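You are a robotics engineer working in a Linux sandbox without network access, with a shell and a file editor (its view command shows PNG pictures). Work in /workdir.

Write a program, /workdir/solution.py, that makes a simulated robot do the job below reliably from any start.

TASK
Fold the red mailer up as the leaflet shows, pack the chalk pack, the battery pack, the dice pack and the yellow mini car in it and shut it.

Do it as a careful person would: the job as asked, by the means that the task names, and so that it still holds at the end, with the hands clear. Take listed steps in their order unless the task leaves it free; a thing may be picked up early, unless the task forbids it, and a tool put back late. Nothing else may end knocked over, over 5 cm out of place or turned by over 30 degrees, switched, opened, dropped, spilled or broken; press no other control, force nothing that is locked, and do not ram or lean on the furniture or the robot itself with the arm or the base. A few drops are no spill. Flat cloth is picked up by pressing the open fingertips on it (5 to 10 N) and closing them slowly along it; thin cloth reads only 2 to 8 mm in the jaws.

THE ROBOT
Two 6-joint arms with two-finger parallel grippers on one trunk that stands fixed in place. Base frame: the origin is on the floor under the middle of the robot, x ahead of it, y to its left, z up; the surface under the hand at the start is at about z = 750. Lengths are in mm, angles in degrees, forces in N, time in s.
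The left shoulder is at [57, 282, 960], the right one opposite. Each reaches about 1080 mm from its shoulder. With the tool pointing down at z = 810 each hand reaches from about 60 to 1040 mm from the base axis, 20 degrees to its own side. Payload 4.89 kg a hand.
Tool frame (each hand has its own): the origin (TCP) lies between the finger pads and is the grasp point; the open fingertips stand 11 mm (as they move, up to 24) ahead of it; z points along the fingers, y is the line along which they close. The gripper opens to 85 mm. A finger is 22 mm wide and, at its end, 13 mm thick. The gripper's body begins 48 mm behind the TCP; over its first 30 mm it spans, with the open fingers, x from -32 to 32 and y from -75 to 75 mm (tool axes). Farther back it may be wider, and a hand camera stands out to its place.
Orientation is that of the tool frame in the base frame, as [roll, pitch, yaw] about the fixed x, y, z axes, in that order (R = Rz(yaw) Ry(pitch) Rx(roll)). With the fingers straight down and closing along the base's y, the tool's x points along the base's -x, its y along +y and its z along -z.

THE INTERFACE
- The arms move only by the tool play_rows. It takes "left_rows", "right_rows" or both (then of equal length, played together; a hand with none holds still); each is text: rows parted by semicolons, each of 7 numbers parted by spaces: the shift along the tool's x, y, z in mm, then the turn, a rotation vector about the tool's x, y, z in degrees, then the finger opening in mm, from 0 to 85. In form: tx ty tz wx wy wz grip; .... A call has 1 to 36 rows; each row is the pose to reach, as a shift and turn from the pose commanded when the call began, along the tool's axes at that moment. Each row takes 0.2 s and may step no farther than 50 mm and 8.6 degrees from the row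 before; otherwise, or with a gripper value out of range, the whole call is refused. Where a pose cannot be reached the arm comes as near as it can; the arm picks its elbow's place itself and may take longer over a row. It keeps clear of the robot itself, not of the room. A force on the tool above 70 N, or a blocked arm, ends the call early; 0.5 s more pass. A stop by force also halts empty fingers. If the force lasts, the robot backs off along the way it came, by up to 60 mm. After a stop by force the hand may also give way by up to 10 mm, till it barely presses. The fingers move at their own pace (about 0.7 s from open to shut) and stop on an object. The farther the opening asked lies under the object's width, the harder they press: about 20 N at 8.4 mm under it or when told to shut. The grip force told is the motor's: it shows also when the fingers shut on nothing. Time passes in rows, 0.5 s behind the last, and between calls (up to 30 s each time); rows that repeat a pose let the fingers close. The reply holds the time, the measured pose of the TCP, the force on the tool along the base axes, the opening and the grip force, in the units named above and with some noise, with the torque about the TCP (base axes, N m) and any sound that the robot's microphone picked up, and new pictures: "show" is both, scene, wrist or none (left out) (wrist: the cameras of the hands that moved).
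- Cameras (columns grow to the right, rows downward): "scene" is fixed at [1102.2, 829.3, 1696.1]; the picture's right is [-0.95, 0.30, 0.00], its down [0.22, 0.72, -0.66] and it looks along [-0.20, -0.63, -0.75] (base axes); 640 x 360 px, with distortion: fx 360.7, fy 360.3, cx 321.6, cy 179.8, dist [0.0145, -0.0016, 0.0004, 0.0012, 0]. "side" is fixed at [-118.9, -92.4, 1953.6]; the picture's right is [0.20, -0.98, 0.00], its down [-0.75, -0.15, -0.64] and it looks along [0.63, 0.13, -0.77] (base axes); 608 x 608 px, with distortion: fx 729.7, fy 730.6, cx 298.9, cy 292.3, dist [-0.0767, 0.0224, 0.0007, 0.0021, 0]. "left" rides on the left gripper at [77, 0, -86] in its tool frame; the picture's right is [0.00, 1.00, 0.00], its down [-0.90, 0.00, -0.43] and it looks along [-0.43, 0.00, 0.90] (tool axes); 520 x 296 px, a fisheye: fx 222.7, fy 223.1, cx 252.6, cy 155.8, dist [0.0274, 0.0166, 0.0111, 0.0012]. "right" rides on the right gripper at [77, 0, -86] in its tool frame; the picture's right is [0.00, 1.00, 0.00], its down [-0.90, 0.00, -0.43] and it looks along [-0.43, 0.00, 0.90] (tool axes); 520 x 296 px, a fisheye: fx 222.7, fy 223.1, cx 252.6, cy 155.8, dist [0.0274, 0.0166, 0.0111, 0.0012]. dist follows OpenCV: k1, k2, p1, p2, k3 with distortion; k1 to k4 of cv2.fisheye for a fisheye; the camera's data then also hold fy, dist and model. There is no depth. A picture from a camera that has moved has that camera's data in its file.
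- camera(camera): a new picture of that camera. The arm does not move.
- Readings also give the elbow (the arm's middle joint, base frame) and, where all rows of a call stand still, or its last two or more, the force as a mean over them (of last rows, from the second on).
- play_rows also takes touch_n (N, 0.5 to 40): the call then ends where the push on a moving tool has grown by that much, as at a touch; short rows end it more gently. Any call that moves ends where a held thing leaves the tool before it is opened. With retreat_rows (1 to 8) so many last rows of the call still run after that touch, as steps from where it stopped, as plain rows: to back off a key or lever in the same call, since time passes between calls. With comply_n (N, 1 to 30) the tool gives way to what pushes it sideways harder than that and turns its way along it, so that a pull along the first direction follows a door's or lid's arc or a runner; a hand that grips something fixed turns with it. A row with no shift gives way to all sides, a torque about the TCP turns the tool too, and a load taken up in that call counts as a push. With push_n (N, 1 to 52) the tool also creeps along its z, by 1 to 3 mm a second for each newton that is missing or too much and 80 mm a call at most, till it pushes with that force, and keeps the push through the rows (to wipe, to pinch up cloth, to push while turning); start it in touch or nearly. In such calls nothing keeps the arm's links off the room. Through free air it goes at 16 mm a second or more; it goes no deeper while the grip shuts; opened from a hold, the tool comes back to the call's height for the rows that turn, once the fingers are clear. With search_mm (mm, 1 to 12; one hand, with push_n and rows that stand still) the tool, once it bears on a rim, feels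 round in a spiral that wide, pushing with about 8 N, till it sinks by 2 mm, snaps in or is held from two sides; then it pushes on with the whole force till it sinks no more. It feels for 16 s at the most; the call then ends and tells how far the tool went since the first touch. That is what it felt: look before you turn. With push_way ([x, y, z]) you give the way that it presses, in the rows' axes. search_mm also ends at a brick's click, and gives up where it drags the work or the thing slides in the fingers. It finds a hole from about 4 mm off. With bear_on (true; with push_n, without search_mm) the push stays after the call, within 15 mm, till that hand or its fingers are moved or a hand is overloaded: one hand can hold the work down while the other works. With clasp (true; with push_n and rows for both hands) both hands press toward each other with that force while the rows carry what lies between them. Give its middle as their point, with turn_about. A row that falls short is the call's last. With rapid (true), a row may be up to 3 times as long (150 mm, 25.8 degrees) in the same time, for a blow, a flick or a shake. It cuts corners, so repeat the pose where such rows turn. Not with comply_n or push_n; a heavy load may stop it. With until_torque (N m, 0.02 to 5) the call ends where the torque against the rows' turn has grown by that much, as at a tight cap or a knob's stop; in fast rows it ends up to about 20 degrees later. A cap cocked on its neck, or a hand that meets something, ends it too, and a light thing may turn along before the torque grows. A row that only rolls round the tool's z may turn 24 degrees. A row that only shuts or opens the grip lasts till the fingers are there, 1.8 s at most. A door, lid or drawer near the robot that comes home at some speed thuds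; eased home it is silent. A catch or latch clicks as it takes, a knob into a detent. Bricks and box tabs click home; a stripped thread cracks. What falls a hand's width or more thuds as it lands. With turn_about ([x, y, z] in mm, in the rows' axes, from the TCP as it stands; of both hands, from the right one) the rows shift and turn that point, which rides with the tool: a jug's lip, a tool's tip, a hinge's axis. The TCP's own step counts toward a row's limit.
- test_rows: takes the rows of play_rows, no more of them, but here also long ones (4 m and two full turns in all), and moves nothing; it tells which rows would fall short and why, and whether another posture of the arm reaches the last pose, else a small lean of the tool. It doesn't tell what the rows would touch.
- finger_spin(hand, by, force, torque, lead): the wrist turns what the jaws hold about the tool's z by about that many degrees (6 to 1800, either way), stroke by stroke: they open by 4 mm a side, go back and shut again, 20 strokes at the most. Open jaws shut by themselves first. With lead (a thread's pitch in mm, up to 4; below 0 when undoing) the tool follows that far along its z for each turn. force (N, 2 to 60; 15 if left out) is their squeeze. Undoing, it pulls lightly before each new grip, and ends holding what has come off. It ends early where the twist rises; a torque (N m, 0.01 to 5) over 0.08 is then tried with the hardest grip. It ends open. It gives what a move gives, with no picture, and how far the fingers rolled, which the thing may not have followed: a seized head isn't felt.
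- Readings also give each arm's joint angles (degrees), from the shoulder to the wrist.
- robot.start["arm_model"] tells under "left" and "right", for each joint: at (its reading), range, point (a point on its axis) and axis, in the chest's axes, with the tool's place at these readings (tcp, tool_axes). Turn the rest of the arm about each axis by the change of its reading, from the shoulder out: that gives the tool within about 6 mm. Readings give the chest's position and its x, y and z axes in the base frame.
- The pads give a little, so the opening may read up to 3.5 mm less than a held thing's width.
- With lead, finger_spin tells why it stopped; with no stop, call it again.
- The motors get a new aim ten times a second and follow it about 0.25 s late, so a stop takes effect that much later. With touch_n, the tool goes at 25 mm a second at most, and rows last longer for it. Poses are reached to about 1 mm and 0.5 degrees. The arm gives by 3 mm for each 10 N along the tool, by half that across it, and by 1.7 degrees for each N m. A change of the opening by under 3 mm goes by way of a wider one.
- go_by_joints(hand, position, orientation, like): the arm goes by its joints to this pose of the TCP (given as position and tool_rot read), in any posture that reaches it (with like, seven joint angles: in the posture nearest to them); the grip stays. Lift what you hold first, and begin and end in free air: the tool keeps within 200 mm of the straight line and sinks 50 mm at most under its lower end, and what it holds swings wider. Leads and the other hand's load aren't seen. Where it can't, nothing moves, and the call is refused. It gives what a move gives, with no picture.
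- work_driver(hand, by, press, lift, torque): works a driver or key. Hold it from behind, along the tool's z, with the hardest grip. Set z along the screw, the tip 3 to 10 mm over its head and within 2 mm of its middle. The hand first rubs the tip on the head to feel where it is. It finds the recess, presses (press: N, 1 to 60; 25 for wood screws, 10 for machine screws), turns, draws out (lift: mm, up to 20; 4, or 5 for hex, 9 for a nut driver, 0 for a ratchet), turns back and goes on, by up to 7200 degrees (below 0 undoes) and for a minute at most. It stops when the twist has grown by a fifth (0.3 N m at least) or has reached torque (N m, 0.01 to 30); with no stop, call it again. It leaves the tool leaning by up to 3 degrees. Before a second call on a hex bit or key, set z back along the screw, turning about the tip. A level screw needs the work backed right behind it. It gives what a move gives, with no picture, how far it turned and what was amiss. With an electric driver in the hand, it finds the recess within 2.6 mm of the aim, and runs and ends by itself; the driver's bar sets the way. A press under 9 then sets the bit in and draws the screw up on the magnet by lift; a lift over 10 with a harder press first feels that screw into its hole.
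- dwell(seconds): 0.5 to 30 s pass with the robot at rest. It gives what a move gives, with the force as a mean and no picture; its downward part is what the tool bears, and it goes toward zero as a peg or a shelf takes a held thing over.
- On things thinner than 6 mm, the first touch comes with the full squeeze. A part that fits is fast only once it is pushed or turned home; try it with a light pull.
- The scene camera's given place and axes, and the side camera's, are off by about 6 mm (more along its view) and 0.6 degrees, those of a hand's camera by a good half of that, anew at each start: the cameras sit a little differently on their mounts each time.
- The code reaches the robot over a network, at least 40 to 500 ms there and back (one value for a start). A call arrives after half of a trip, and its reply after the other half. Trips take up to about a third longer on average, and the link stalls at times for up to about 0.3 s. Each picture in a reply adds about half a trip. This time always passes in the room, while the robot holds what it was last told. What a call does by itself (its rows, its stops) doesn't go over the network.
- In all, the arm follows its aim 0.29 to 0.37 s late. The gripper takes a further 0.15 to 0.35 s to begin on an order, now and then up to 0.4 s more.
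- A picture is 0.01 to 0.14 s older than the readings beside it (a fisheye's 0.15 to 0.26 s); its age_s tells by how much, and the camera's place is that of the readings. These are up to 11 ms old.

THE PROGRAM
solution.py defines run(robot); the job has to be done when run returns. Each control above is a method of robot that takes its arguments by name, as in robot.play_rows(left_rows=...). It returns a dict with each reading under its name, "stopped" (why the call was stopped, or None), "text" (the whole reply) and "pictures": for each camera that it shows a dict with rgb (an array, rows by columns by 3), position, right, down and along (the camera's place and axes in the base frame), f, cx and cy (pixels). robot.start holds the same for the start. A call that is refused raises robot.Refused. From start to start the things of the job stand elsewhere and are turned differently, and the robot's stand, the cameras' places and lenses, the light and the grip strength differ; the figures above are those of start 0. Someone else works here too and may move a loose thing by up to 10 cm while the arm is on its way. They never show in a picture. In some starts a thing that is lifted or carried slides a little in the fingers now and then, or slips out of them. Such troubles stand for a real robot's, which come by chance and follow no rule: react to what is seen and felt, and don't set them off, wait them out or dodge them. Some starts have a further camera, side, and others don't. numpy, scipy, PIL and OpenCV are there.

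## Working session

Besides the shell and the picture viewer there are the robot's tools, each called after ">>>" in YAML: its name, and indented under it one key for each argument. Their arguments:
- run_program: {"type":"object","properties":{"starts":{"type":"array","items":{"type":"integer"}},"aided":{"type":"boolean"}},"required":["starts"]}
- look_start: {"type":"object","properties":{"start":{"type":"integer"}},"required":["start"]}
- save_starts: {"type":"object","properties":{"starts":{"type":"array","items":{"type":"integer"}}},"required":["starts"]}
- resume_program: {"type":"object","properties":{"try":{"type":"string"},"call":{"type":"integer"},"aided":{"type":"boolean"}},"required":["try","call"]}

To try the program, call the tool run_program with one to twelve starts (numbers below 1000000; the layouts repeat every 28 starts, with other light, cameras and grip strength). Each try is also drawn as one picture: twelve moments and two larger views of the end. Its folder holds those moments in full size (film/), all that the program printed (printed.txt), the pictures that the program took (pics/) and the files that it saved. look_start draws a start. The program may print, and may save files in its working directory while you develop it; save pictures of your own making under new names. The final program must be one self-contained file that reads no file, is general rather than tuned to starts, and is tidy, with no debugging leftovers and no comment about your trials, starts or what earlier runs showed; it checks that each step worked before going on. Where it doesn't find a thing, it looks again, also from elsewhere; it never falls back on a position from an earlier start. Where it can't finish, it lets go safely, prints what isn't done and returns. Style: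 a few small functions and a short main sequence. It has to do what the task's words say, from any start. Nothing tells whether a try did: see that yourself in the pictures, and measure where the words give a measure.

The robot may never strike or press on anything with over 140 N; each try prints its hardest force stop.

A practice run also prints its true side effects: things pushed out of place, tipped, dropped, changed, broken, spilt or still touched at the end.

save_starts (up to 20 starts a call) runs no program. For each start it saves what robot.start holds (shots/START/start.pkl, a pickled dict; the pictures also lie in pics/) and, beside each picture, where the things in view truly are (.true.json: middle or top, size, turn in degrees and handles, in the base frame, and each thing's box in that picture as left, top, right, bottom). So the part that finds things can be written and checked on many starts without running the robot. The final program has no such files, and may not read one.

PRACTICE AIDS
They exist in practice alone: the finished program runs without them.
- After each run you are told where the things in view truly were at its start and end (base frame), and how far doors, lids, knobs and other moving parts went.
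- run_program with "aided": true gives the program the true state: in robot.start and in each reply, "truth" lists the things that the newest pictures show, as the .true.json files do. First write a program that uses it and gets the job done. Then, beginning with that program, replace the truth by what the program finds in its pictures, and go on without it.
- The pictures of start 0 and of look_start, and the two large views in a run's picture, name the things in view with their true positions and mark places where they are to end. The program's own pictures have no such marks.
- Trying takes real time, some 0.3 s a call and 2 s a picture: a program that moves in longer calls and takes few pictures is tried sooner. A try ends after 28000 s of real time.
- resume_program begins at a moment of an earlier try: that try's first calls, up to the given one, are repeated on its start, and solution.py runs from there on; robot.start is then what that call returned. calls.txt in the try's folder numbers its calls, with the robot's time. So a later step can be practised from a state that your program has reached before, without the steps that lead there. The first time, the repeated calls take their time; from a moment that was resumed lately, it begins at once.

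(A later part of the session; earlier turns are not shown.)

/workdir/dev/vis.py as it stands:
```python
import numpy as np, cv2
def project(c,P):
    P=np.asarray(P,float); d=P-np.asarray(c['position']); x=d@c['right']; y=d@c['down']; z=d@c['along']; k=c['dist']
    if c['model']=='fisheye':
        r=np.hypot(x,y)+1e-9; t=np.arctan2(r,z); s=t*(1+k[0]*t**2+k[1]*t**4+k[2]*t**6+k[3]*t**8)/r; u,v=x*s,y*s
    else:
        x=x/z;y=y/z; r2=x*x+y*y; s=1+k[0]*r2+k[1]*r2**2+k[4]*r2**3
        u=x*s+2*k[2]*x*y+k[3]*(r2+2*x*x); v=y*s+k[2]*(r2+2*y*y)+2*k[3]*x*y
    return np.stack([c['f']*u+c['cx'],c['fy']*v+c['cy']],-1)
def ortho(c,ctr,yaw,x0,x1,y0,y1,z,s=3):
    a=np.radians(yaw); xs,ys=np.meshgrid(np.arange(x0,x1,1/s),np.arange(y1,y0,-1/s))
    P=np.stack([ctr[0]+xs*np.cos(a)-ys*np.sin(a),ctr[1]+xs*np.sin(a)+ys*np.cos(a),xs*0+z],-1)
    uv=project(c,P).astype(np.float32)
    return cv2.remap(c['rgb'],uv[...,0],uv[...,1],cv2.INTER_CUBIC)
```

View /workdir/start0/pics/000_scene.png

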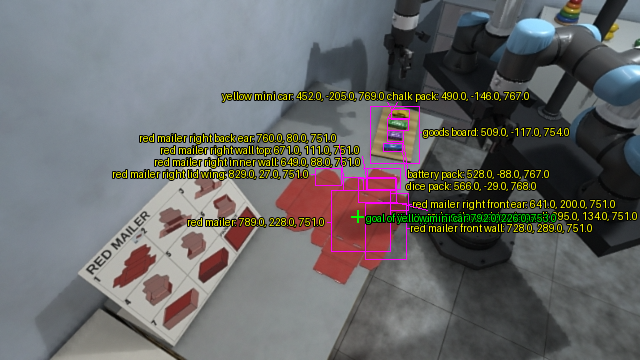

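View /workdir/start0/pics/000_side.png

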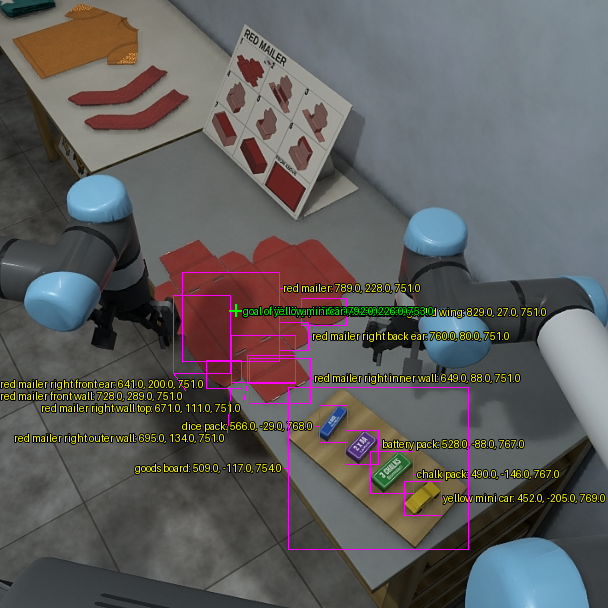

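```bash
cd /workdir; cat summ.py; python3 summ.py; cat geo.py | head -60; python3 -c "
import pickle
s=pickle.load(open('shots/0/start.pkl','rb'))
import json
print(json.dumps(s['arm_model'])[:3000])
"; cat shots/0/pics/*side.true.json | head -c 5000
```

```text
import json,glob,pickle,os
import numpy as np
from PIL import Image, ImageDraw
for s in range(28):
    d=pickle.load(open(f'shots/{s}/start.pkl','rb'))
    T={}
    for f in glob.glob(f'shots/{s}/pics/*true.json'):
        for t in json.load(open(f))['things']: T[t['name']]=t
    print(s,list(d['pictures']),d['left_position'],d['right_position'],d['chest position'])
    for n,t in T.items():
        if 'size' in t: print('    ',n,t.get('centre',t.get('top')),t['size'],t['yaw'])
for k in range(2):
  ims=[Image.open(f'shots/{s}/pics/000_scene.png') for s in range(k*14,k*14+14)]
  W=Image.new('RGB',(640*3,360*5))
  for i,im in enumerate(ims):
    ImageDraw.Draw(im).text((5,5),str(k*14+i)+str(im.size),fill='yellow')
    W.paste(im.resize((640,360)),(640*(i%3),360*(i//3)))
  W.save(f'pics/scenes{k}.png')
0 ['scene', 'right', 'left', 'side'] [487.8, 276.2, 1059.9] [542.8, -140.4, 1030.2] [-0.1, -0.0, 960.1]
     red mailer [789.0, 228.0, 751.0] [206.0, 113.0, 3.0] -135.0
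     chalk pack [490.0, -146.0, 767.0] [74.0, 33.0, 17.0] -36.0
     red mailer inside [792.0, 226.0, 753.0] [162.0, 86.0] -135.0
     battery pack [528.0, -88.0, 767.0] [54.0, 31.0, 17.0] -30.0
     dice pack [566.0, -29.0, 768.0] [68.0, 20.0, 19.0] -23.0
     yellow mini car [452.0, -205.0, 769.0] [68.0, 29.0, 21.0] -39.0
     goods board [509.0, -117.0, 754.0] [150.0, 300.0, 9.0] -33.0
1 ['scene', 'right', 'left', 'side'] [550.4, 106.7, 1078.7] [563.7, -400.8, 1042.3] [0.0, -0.1, 960.0]
     red mailer [664.0, 185.0, 751.0] [206.0, 113.0, 3.0] -135.0
     chalk pack [592.0, -312.0, 767.0] [74.0, 33.0, 17.0] -14.0
     red mailer inside [667.0, 182.0, 753.0] [162.0, 86.0] -135.0
     battery pack [605.0, -243.0, 767.0] [54.0, 31.0, 17.0] -7.0
     dice pack [618.0, -174.0, 768.0] [68.0, 20.0, 19.0] -1.0
     yellow mini car [579.0, -380.0, 769.0] [68.0, 29.0, 21.0] -17.0
     goods board [599.0, -277.0, 754.0] [150.0, 300.0, 9.0] -11.0
2 ['scene', 'right', 'left', 'side'] [400.5, 515.7, 1079.6] [472.4, 43.5, 1084.2] [0.1, -0.0, 960.1]
     red mailer [325.0, 569.0, 751.0] [206.0, 113.0, 3.0] -87.0
     chalk pack [409.0, 147.0, 767.0] [74.0, 33.0, 17.0] -56.0
     red mailer inside [329.0, 569.0, 753.0] [162.0, 86.0] -87.0
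     battery pack [465.0, 189.0, 767.0] [54.0, 31.0, 17.0] -50.0
     dice pack [521.0, 232.0, 768.0] [68.0, 20.0, 19.0] -43.0
     yellow mini car [354.0, 104.0, 769.0] [68.0, 29.0, 21.0] -59.0
     goods board [437.0, 168.0, 754.0] [150.0, 300.0, 9.0] -53.0
3 ['scene', 'right', 'left', 'side'] [631.4, 171.1, 1011.6] [552.5, -315.6, 991.8] [0.0, -0.1, 959.8]
     red mailer [756.0, 66.0, 751.0] [206.0, 113.0, 3.0] -38.0
     chalk pack [625.0, -232.0, 767.0] [74.0, 33.0, 17.0] 17.0
     red mailer inside [758.0, 69.0, 753.0] [162.0, 86.0] -38.0
     battery pack [601.0, -166.0, 767.0] [54.0, 31.0, 17.0] 23.0
     dice pack [578.0, -101.0, 768.0] [68.0, 20.0, 19.0] 29.0
     yellow mini car [649.0, -298.0, 769.0] [68.0, 29.0, 21.0] 14.0
     goods board [613.0, -199.0, 754.0] [150.0, 300.0, 9.0] 20.0
4 ['scene', 'right', 'left', 'side'] [495.2, 331.8, 1025.8] [630.2, -153.7, 1051.2] [0.0, -0.0, 960.1]
     red mailer [695.0, 305.0, 751.0] [206.0, 113.0, 3.0] -160.0
     chalk pack [410.0, -36.0, 767.0] [74.0, 33.0, 17.0] -50.0
     red mailer inside [696.0, 302.0, 753.0] [162.0, 86.0] -160.0
     battery pack [460.0, 12.0, 767.0] [54.0, 31.0, 17.0] -43.0
     dice pack [511.0, 61.0, 768.0] [68.0, 20.0, 19.0] -37.0
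     yellow mini car [359.0, -84.0, 769.0] [68.0, 29.0, 21.0] -52.0
     goods board [435.0, -12.0, 754.0] [150.0, 300.0, 9.0] -46.0
5 ['scene', 'right', 'left', 'side'] [540.7, 148.1, 993.7] [603.7, -381.7, 992.8] [-0.0, -0.2, 960.0]
     red mailer [695.0, 159.0, 751.0] [206.0, 113.0, 3.0] -129.0
     chalk pack [640.0, -231.0, 767.0] [74.0, 33.0, 17.0] 43.0
     red mailer inside [698.0, 156.0, 753.0] [162.0, 86.0] -129.0
     battery pack [589.0, -183.0, 767.0] [54.0, 31.0, 17.0] 49.0
     dice pack [538.0, -135.0, 768.0] [68.0, 20.0, 19.0] 56.0
     yellow mini car [690.0, -280.0, 769.0] [68.0, 29.0, 21.0] 40.0
     goods board [614.0, -207.0, 754.0] [150.0, 300.0, 9.0] 46.0
6 ['scene', 'right', 'left', 'side'] [559.4, 35.7, 1042.1] [481.9, -434.0, 1073.8] [-0.2, 0.0, 960.1]
     red mailer [764.0, 57.0, 751.0] [206.0, 113.0, 3.0] -167.0
     chalk pack [639.0, -378.0, 767.0] [74.0, 33.0, 17.0] -6.0
     red mailer inside [764.0, 53.0, 753.0] [162.0, 86.0] -167.0
     battery pack [642.0, -308.0, 767.0] [54.0, 31.0, 17.0] 1.0
     dice pack [646.0, -238.0, 768.0] [68.0, 20.0, 19.0] 7.0
     yellow mini car [636.0, -448.0, 769.0] [68.0, 29.0, 21.0] -9.0
     goods board [641.0, -343.0, 754.0] [150.0, 300.0, 9.0] -3.0
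7 ['scene', 'right', 'left', 'side'] [573.9, 316.0, 1087.6] [545.2, -130.8, 1013.3] [0.2, 0.1, 960.0]
     red mailer [758.0, 291.0, 751.0] [206.0, 113.0, 3.0] -118.0
     chalk pack [596.0, -158.0, 767.0] [74.0, 33.0, 17.0] -9.0
     red mailer inside [762.0, 289.0, 753.0] [162.0, 86.0] -118.0
     battery pack [603.0, -88.0, 767.0] [54.0, 31.0, 17.0] -3.0
     dice pack [611.0, -19.0, 768.0] [68.0, 20.0, 19.0] 3.0
     yellow mini car [588.0, -228.0, 769.0] [68.0, 29.0, 21.0] -12.0
     goods board [600.0, -123.0, 754.0] [150.0, 300.0, 9.0] -6.0
8 ['scene', 'right', 'left', 'side'] [655.3, 248.4, 1082.8] [651.2, -315.2, 991.7] [-0.1, 0.1, 960.0]
     red mailer [667.0, 158.0, 751.0] [206.0, 113.0, 3.0] -141.0
     chalk pack [483.0, -198.0, 767.0] [74.0, 33.0, 17.0] 48.0
     red mailer inside [669.0, 155.0, 753.0] [162.0, 86.0] -141.0
     battery pack [429.0, -154.0, 767.0] [54.0, 31.0, 17.0] 55.0
     dice pack [374.0, -111.0, 768.0] [68.0, 20.0, 19.0] 61.0
     yellow mini car [538.0, -241.0, 769.0] [68.0, 29.0, 21.0] 46.0
     goods board [456.0, -176.0, 754.0] [150.0, 300.0, 9.0] 52.0
9 ['scene', 'right', 'left', 'side'] [532.5, 174.7, 1050.6] [487.0, -277.6, 1067.6] [-0.1, 0.2, 960.1]
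     red mailer [736.0, 168.0, 751.0] [206.0, 113.0, 3.0] -152.0
     chalk pack [512.0, -197.0, 767.0] [74.0, 33.0, 17.0] 113.0
     red mailer inside [738.0, 165.0, 753.0] [162.0, 86.0] -152.0
     battery pack [449.0, -228.0, 767.0] [54.0, 31.0, 17.0] 119.0
     dice pack [386.0, -258.0, 768.0] [68.0, 20.0, 19.0] 126.0
     yellow mini car [575.0, -166.0, 769.0] [68.0, 29.0, 21.0] 110.0
     goods board [481.0, -212.0, 754.0] [150.0, 300.0, 9.0] 116.0
10 ['scene', 'right', 'left', 'side'] [533.6, 171.6, 1000.9] [623.1, -336.4, 1041.4] [0.1, 0.0, 959.9]
     red mailer [785.0, 123.0, 751.0] [206.0, 113.0, 3.0] -152.0
     chalk pack [753.0, -309.0, 767.0] [74.0, 33.0, 17.0] 31.0
     red mailer inside [787.0, 120.0, 753.0] [162.0, 86.0] -152.0
     battery pack [714.0, -251.0, 767.0] [54.0, 31.0, 17.0] 37.0
     dice pack [674.0, -193.0, 768.0] [68.0, 20.0, 19.0] 44.0
     yellow mini car [792.0, -367.0, 769.0] [68.0, 29.0, 21.0] 28.0
     goods board [733.0, -280.0, 754.0] [150.0, 300.0, 9.0] 34.0
11 ['scene', 'right', 'left', 'side'] [414.1, 435.0, 1041.8] [557.4, 60.0, 1048.0] [-0.1, 0.0, 959.8]
     red mailer [354.0, 506.0, 751.0] [206.0, 113.0, 3.0] -97.0
     chalk pack [452.0, 175.0, 767.0] [74.0, 33.0, 17.0] 82.0
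     red mailer inside [358.0, 506.0, 753.0] [162.0, 86.0] -97.0
     battery pack [382.0, 181.0, 767.0] [54.0, 31.0, 17.0] 89.0
     dice pack [312.0, 186.0, 768.0] [68.0, 20.0, 19.0] 95.0
     yellow mini car [522.0, 170.0, 769.0] [68.0, 29.0, 21.0] 80.0
     goods board [417.0, 178.0, 754.0] [150.0, 300.0, 9.0] 86.0
12 ['scene', 'right', 'left', 'side'] [480.9, 566.5, 1089.3] [560.6, 0.4, 1017.6] [0.1, 0.2, 960.2]
     red mailer [431.0, 515.0, 751.0] [206.0, 113.0, 3.0] 48.0
     chalk pack [564.0, 241.0, 767.0] [74.0, 33.0, 17.0] -167.0
     red mailer inside [428.0, 518.0, 753.0] [162.0, 86.0] 48.0
     battery pack [584.0, 174.0, 767.0] [54.0, 31.0, 17.0] -160.0
     dice pack [604.0, 107.0, 768.0] [68.0, 20.0, 19.0] -154.0
     yellow mini car [544.0, 308.0, 769.0] [68.0, 29.0, 21.0] -170.0
     goods board [574.0, 208.0, 754.0] [150.0, 300.0, 9.0] -164.0
13 ['scene', 'right', 'left', 'side'] [650.4, 427.3, 1073.3] [534.8, -168.2, 1057.6] [-0.2, 0.0, 960.0]
     red mailer [818.0, 261.0, 751.0] [206.0, 113.0, 3.0] -141.0
     chalk pack [631.0, -101.0, 767.0] [74.0, 33.0, 17.0] 28.0
     red mailer inside [820.0, 258.0, 753.0] [162.0, 86.0] -141.0
     battery pack [595.0, -42.0, 767.0] [54.0, 31.0, 17.0] 35.0
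     dice pack [558.0, 18.0, 768.0] [68.0, 20.0, 19.0] 41.0
     yellow mini car [668.0, -161.0, 769.0] [68.0, 29.0, 21.0] 26.0
     goods board [613.0, -72.0, 754.0] [150.0, 300.0, 9.0] 32.0
14 ['scene', 'right', 'left', 'side'] [452.1, 485.8, 1034.0] [559.7, 35.2, 1025.3] [-0.0, -0.1, 960.1]
     red mailer [340.0, 437.0, 751.0] [206.0, 113.0, 3.0] -83.0
     chalk pack [597.0, 168.0, 767.0] [74.0, 33.0, 17.0] 71.0
     red mailer inside [344.0, 437.0, 753.0] [162.0, 86.0] -83.0
     battery pack [530.0, 187.0, 767.0] [54.0, 31.0, 17.0] 78.0
     dice pack [463.0, 205.0, 768.0] [68.0, 20.0, 19.0] 84.0
     yellow mini car [665.0, 149.0, 769.0] [68.0, 29.0, 21.0] 69.0
     goods board [564.0, 177.0, 754.0] [150.0, 300.0, 9.0] 75.0
15 ['scene', 'right', 'left', 'side'] [583.4, 283.5, 1018.2] [674.6, -304.6, 1048.4] [-0.0, 0.1, 960.0]
     red mailer [757.0, 290.0, 751.0] [206.0, 113.0, 3.0] -166.0
     chalk pack [630.0, -171.0, 767.0] [74.0, 33.0, 17.0] 50.0
     red mailer inside [758.0, 286.0, 753.0] [162.0, 86.0] -166.0
     battery pack [574.0, -129.0, 767.0] [54.0, 31.0, 17.0] 56.0
     dice pack [518.0, -87.0, 768.0] [68.0, 20.0, 19.0] 63.0
     yellow mini car [686.0, -213.0, 769.0] [68.0, 29.0, 21.0] 47.0
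     goods board [602.0, -150.0, 754.0] [150.0, 300.0, 9.0] 53.0
16 ['scene', 'right', 'left', 'side'] [552.7, 93.3, 1027.2] [555.2, -274.3, 1062.9] [-0.1, 0.3, 960.0]
     red mailer [670.0, 102.0, 752.0] [206.0, 113.0, 3.0] -140.0
     chalk pack [560.0, -202.0, 767.0] [74.0, 33.0, 17.0] -148.0
     red mailer inside [673.0, 99.0, 753.0] [162.0, 86.0] -140.0
     battery pack [600.0, -259.0, 767.0] [54.0, 31.0, 17.0] -142.0
     dice pack [640.0, -316.0, 768.0] [68.0, 20.0, 19.0] -135.0
     yellow mini car [519.0, -145.0, 769.0] [68.0, 29.0, 21.0] -151.0
     goods board [580.0, -231.0, 754.0] [150.0, 300.0, 9.0] -145.0
17 ['scene', 'right', 'left', 'side'] [542.0, 143.3, 1047.7] [562.2, -373.7, 1077.0] [0.2, -0.3, 960.0]
     red mailer [673.0, 151.0, 751.0] [206.0, 113.0, 3.0] -114.0
     chalk pack [555.0, -198.0, 767.0] [74.0, 33.0, 17.0] -158.0
     red mailer inside [676.0, 149.0, 753.0] [162.0, 86.0] -114.0
     battery pack [585.0, -261.0, 767.0] [54.0, 31.0, 17.0] -151.0
     dice pack [616.0, -325.0, 768.0] [68.0, 20.0, 19.0] -145.0
     yellow mini car [525.0, -135.0, 769.0] [68.0, 29.0, 21.0] -160.0
     goods board [570.0, -230.0, 754.0] [150.0, 300.0, 9.0] -154.0
18 ['scene', 'right', 'left', 'side'] [591.1, 313.3, 1062.1] [654.4, -243.5, 1067.8] [0.2, -0.0, 960.0]
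     red mailer [703.0, 134.0, 751.0] [206.0, 113.0, 3.0] -102.0
     chalk pack [485.0, -102.0, 767.0] [74.0, 33.0, 17.0] 97.0
     red mailer inside [707.0, 133.0, 753.0] [162.0, 86.0] -102.0
     battery pack [416.0, -114.0, 767.0] [54.0, 31.0, 17.0] 103.0
     dice pack [347.0, -126.0, 768.0] [68.0, 20.0, 19.0] 109.0
     yellow mini car [554.0, -90.0, 769.0] [68.0, 29.0, 21.0] 94.0
     goods board [450.0, -108.0, 754.0] [150.0, 300.0, 9.0] 100.0
19 ['scene', 'right', 'left', 'side'] [552.3, 95.8, 1080.7] [512.6, -304.1, 1035.7] [0.0, -0.1, 959.9]
     red mailer [685.0, 70.0, 751.0] [206.0, 113.0, 3.0] -166.0
     chalk pack [514.0, -242.0, 767.0] [74.0, 33.0, 17.0] 52.0
     red mailer inside [686.0, 66.0, 753.0] [162.0, 86.0] -166.0
     battery pack [456.0, -202.0, 767.0] [54.0, 31.0, 17.0] 58.0
     dice pack [399.0, -161.0, 768.0] [68.0, 20.0, 19.0] 64.0
     yellow mini car [571.0, -282.0, 769.0] [68.0, 29.0, 21.0] 49.0
     goods board [485.0, -222.0, 754.0] [150.0, 300.0, 9.0] 55.0
20 ['scene', 'right', 'left', 'side'] [552.4, 95.1, 1003.7] [534.1, -416.6, 1035.9] [0.0, -0.0, 959.9]
     red mailer [729.0, 109.0, 751.0] [206.0, 113.0, 3.0] -137.0
     chalk pack [465.0, -259.0, 767.0] [74.0, 33.0, 17.0] -102.0
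     red mailer inside [732.0, 106.0, 753.0] [162.0, 86.0] -137.0
     battery pack [535.0, -269.0, 767.0] [54.0, 31.0, 17.0] -95.0
     dice pack [604.0, -279.0, 768.0] [68.0, 20.0, 19.0] -89.0
     yellow mini car [396.0, -248.0, 769.0] [68.0, 29.0, 21.0] -105.0
     goods board [500.0, -264.0, 754.0] [150.0, 300.0, 9.0] -99.0
21 ['scene', 'right', 'left', 'side'] [570.2, 291.8, 1078.1] [510.4, -231.5, 991.5] [0.0, -0.1, 960.0]
     red mailer [688.0, 191.0, 751.0] [206.0, 113.0, 3.0] -161.0
     chalk pack [544.0, -105.0, 767.0] [74.0, 33.0, 17.0] -151.0
     red mailer inside [689.0, 188.0, 753.0] [162.0, 86.0] -161.0
     battery pack [582.0, -164.0, 767.0] [54.0, 31.0, 17.0] -144.0
     dice pack [619.0, -223.0, 768.0] [68.0, 20.0, 19.0] -138.0
     yellow mini car [506.0, -46.0, 769.0] [68.0, 29.0, 21.0] -153.0
     goods board [563.0, -134.0, 754.0] [150.0, 300.0, 9.0] -147.0
22 ['scene', 'right', 'left', 'side'] [587.4, 161.7, 1022.2] [517.8, -339.5, 1027.4] [-0.0, -0.0, 960.0]
     red mailer [708.0, 74.0, 751.0] [206.0, 113.0, 3.0] -133.0
     chalk pack [609.0, -260.0, 767.0] [74.0, 33.0, 17.0] -159.0
     red mailer inside [711.0, 71.0, 753.0] [162.0, 86.0] -133.0
     battery pack [638.0, -323.0, 767.0] [54.0, 31.0, 17.0] -152.0
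     dice pack [667.0, -387.0, 768.0] [68.0, 20.0, 19.0] -146.0
     yellow mini car [580.0, -196.0, 769.0] [68.0, 29.0, 21.0] -162.0
     goods board [623.0, -291.0, 754.0] [150.0, 300.0, 9.0] -156.0
23 ['scene', 'right', 'left', 'side'] [481.2, 350.4, 1066.4] [559.7, -32.3, 1052.9] [-0.1, -0.0, 960.0]
     red mailer [760.0, 352.0, 751.0] [206.0, 113.0, 3.0] -149.0
     chalk pack [403.0, 24.0, 767.0] [74.0, 33.0, 17.0] -63.0
     red mailer inside [762.0, 348.0, 753.0] [162.0, 86.0] -149.0
     battery pack [464.0, 60.0, 767.0] [54.0, 31.0, 17.0] -56.0
     dice pack [524.0, 95.0, 768.0] [68.0, 20.0, 19.0] -50.0
     yellow mini car [343.0, -11.0, 769.0] [68.0, 29.0, 21.0] -66.0
     goods board [433.0, 42.0, 754.0] [150.0, 300.0, 9.0] -60.0
24 ['scene', 'right', 'left', 'side'] [612.6, 215.8, 995.3] [661.2, -329.6, 1016.3] [-0.0, 0.1, 960.1]
     red mailer [736.0, 209.0, 751.0] [206.0, 113.0, 3.0] -154.0
     chalk pack [556.0, -171.0, 767.0] [74.0, 33.0, 17.0] 109.0
     red mailer inside [738.0, 206.0, 753.0] [162.0, 86.0] -154.0
     battery pack [491.0, -197.0, 767.0] [54.0, 31.0, 17.0] 115.0
     dice pack [426.0, -224.0, 768.0] [68.0, 20.0, 19.0] 122.0
     yellow mini car [620.0, -144.0, 769.0] [68.0, 29.0, 21.0] 106.0
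     goods board [523.0, -184.0, 754.0] [150.0, 300.0, 9.0] 112.0
25 ['scene', 'right', 'left', 'side'] [651.7, 297.4, 1040.1] [663.1, -384.6, 1087.8] [-0.0, -0.1, 959.7]
     red mailer [799.0, 218.0, 751.0] [206.0, 113.0, 3.0] -150.0
     chalk pack [730.0, -209.0, 767.0] [74.0, 33.0, 17.0] 177.0
     red mailer inside [801.0, 215.0, 753.0] [162.0, 86.0] -150.0
     battery pack [731.0, -279.0, 767.0] [54.0, 31.0, 17.0] -177.0
     dice pack [731.0, -349.0, 768.0] [68.0, 20.0, 19.0] -170.0
     yellow mini car [730.0, -139.0, 769.0] [68.0, 29.0, 21.0] 174.0
     goods board [731.0, -244.0, 754.0] [150.0, 300.0, 9.0] -180.0
26 ['scene', 'right', 'left', 'side'] [570.0, 194.2, 1022.6] [601.7, -287.3, 1037.3] [-0.0, -0.1, 960.0]
     red mailer [743.0, 236.0, 751.0] [206.0, 113.0, 3.0] -121.0
     chalk pack [624.0, -155.0, 767.0] [74.0, 33.0, 17.0] 131.0
     red mailer inside [747.0, 234.0, 753.0] [162.0, 86.0] -121.0
     battery pack [573.0, -203.0, 767.0] [54.0, 31.0, 17.0] 137.0
     dice pack [522.0, -252.0, 768.0] [68.0, 20.0, 19.0] 143.0
     yellow mini car [674.0, -107.0, 769.0] [68.0, 29.0, 21.0] 128.0
     goods board [598.0, -179.0, 754.0] [150.0, 300.0, 9.0] 134.0
27 ['scene', 'right', 'left', 'side'] [509.0, 234.4, 1074.4] [542.1, -143.3, 1087.0] [-0.1, -0.1, 960.2]
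     red mailer [769.0, 239.0, 751.0] [206.0, 113.0, 3.0] -146.0
     chalk pack [554.0, -166.0, 767.0] [74.0, 33.0, 17.0] -8.0
     red mailer inside [771.0, 236.0, 753.0] [162.0, 86.0] -146.0
     battery pack [560.0, -96.0, 767.0] [54.0, 31.0, 17.0] -2.0
     dice pack [567.0, -26.0, 768.0] [68.0, 20.0, 19.0] 4.0
     yellow mini car [548.0, -235.0, 769.0] [68.0, 29.0, 21.0] -11.0
     goods board [557.0, -131.0, 754.0] [150.0, 300.0, 9.0] -5.0
import json,glob,numpy as np
from scipy.optimize import least_squares
D={}
for s in range(28):
    T={}
    for f in glob.glob(f'shots/{s}/pics/*true.json'):
        for t in json.load(open(f))['things']: T[t['name']]=t
    m=T['red mailer']; c=np.array(m['centre']); a=np.radians(m['yaw'])
    R=np.array([[np.cos(a),-np.sin(a),0],[np.sin(a),np.cos(a),0],[0,0,1]])
    for n,t in T.items():
        if 'pivot' in t:
            D.setdefault(n,[]).append(np.r_[(np.array(t['pivot'])-c)@R,(np.array(t['centre'])-c)@R,np.array(t['axis'])@R,(np.array(t.get('handles',[c])[0])-c)@R,t['now'],t['shut_open']])
np.set_printoptions(precision=1,suppress=True,linewidth=200)
for n,v in sorted(D.items()): print(f'{n[11:]:18s}',len(v),np.mean(v,0))
{"left": {"at": [1.31, -7.14, 0.0, 108.89, 101.76, 89.97, 1.31], "range": [[-170.0, 170.0], [-95.0, 112.0], [0.0, 0.0], [2.0, 164.0], [-66.0, 273.0], [-170.0, 170.0], [-175.0, 175.0]], "point": [[60.0, 420.0, 0.0], [56.9, 282.0, 0.0], [56.9, 282.0, 0.0], [7.0, 414.2, 421.7], [390.7, 405.4, 341.9], [387.8, 278.5, 341.9], [487.8, 276.1, 241.9]], "axis": [[0.0, 0.0, -1.0], [0.0228, 0.9997, 0.0], [0.0, 0.0, 0.0], [0.0228, 0.9997, 0.0], [-0.0228, -0.9997, 0.0], [0.9997, -0.0228, 0.0002], [-0.0002, 0.0004, 1.0]], "slides": [false, false, false, false, false, false, false], "tcp": [487.8, 276.1, 99.9], "tool_axes":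 [[-1.0, -0.0001, -0.0002], [-0.0001, 1.0, -0.0004], [0.0002, -0.0004, -1.0]]}, "right": {"at": [16.19, 8.76, 0.0, 97.19, 105.96, 89.98, 16.21], "range": [[-170.0, 170.0], [-95.0, 112.0], [0.0, 0.0], [2.0, 164.0], [-66.0, 273.0], [-170.0, 170.0], [-175.0, 175.0]], "point": [[60.0, -420.0, 0.0], [21.5, -287.5, 0.0], [21.5, -287.5, 0.0], [120.2, -395.2, 420.0], [482.1, -290.1, 312.3], [446.7, -168.2, 312.3], [542.7, -140.2, 212.3]], "axis": [[0.0, 0.0, 1.0], [-0.2789, 0.9603, 0.0], [0.0, 0.0, 0.0], [-0.2789, 0.9603, 0.0], [0.2789, -0.9603, 0.0], [-0.9603, -0.2789, -0.0001], [0.0, 0.0004, -1.0]], "slides": [false, false, false, false, false, false, false], "tcp": [542.7, -140.2, 70.3], "tool_axes": [[-1.0, 0.0002, 0.0], [0.0002, 1.0, 0.0004], [0.0, 0.0004, -1.0]]}}
{"time_s": 0.0, "things": [{"name": "red mailer", "centre": [789.0, 228.0, 751.0], "size": [206.0, 113.0, 3.0], "yaw": -135.0, "tilt": 0, "foot_top_z": [750.0, 753.0], "box": [182, 272, 279, 361]}, {"name": "chalk pack", "centre": [490.0, -146.0, 767.0], "size": [74.0, 33.0, 17.0], "yaw": -36.0, "tilt": 0, "foot_top_z": [759.0, 776.0], "box": [370, 451, 413, 493]}, {"name": "red mailer inside", "top": [792.0, 226.0, 753.0], "size": [162.0, 86.0], "yaw": -135.0}, {"name": "battery pack", "centre": [528.0, -88.0, 767.0], "size": [54.0, 31.0, 17.0], "yaw": -30.0, "tilt": 0, "foot_top_z": [759.0, 776.0], "box": [345, 430, 378, 464]}, {"name": "dice pack", "centre": [566.0, -29.0, 768.0], "size": [68.0, 20.0, 19.0], "yaw": -23.0, "tilt": 0, "foot_top_z": [759.0, 778.0], "box": [319, 405, 347, 442]}, {"name": "yellow mini car", "centre": [452.0, -205.0, 769.0], "size": [68.0, 29.0, 21.0], "yaw": -39.0, "tilt": 0, "foot_top_z": [759.0, 780.0], "box": [404, 481, 441, 515]}, {"name": "goods board", "centre": [509.0, -117.0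, 754.0], "size": [150.0, 300.0, 9.0], "yaw": -33.0, "tilt": 0, "foot_top_z": [750.0, 759.0], "box": [288, 387, 468, 549]}, {"name": "red mailer right front ear", "centre": [641.0, 200.0, 751.0], "handles": [[630.0, 184.0, 751.0]], "moves": "turns", "axis": [-0.71, 0.71, 0.0], "pivot": [657.0, 219.0, 751.0], "now": -0.0, "shut_open": [90.0, 0.0], "box": [206, 360, 241, 388]}, {"name": "red mailer right inner wall", "centre": [649.0, 88.0, 751.0], "handles": [[634.0, 73.0, 751.0]], "moves": "turns", "axis": [-0.71, 0.71, 0.0], "pivot": [669.0, 109.0, 751.0], "now": 0.0, "shut_open": [90.0, 0.0], "box": [249, 358, 310, 403]}, {"name": "red mailer front wall", "centre": [728.0, 289.0, 751.0], "moves": "turns", "axis": [0.71, 0.71, 0.0], "pivot": [749.0, 268.0, 751.0], "now": -0.0, "shut_open": [90.0, 0.0], "box": [173, 295, 230, 373]}, {"name": "red mailer right wall top", "centre": [671.0, 111.0, 751.0], "moves": "turns", "axis": [-0.71, 0.71, 0.0], "pivot": [674.0, 114.0, 751.0], "now": 0.0, "shut_open": [90.0, 0.0], "box": [247, 355, 295, 383]}, {"name": "red mailer right outer wall", "centre": [695.0, 134.0, 751.0], "moves": "turns", "axis": [-0.71, 0.71, 0.0], "pivot": [716.0, 155.0, 751.0], "now": -0.0, "shut_open": [90.0, 0.0], "box": [231, 335, 295, 382]}, {"name": "red mailer right back ear", "centre": [760.0, 80.0, 751.0], "handles": [[744.0, 69.0, 751.0]], "moves": "turns", "axis": [-0.71, 0.71, 0.0], "pivot": [779.0, 96.0, 751.0], "now": 0.0, "shut_open": [90.0, 0.0], "box": [279, 322, 308, 350]}, {"name": "red mailer right lid wing", "centre": [829.0, 27.0, 751.0], "handles": [[823.0, 4.0, 751.0]], "moves": "turns", "axis": [-0.71, 0.71, 0.0], "pivot": [843.0, 44.0, 751.0], "now": 0.0, "shut_open": [90.0, 0.0], "box": [301, 298, 346, 325]}]}
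```

```bash
cd /workdir; cat dev/maps.py; ls pics
```

```text
import pickle,json,glob,numpy as np,cv2
from vis import *
T=[]
for s in range(28):
    d=pickle.load(open(f'../shots/{s}/start.pkl','rb'))
    o=ortho(d['pictures']['scene'],[0,0],-90,-1000,700,-100,1400,752,0.2)
    o=np.clip(o*(110/np.median(o[o>0])),0,255).astype(np.uint8)
    px=lambda x,y:(int((-y+1000)*.2),int((1400-x)*.2))
    for y,c in((420,(0,255,0)),(-420,(255,255,0))):
        cv2.circle(o,px(60,y),4,c,-1); cv2.circle(o,px(60,y),int(900*.2),c,1)
    cv2.putText(o,str(s),(3,15),0,.5,(255,255,255))
    T.append(o)
T+=[T[0]*0]*2
W=np.vstack([np.hstack(T[i*5:i*5+5]) for i in range(6)])
cv2.imwrite('../pics/a.png',W[...,::-1])
a.png
leaf.png
scenes0.png
scenes1.png
sides0.png
sides1.png
```

```bash
cd /workdir/dev; python3 maps.py; python3 -c "
from PIL import Image
print(Image.open('../pics/a.png').size, Image.open('../pics/leaf.png').size)"
```

```text
(1700, 1800) (1450, 1250)
```

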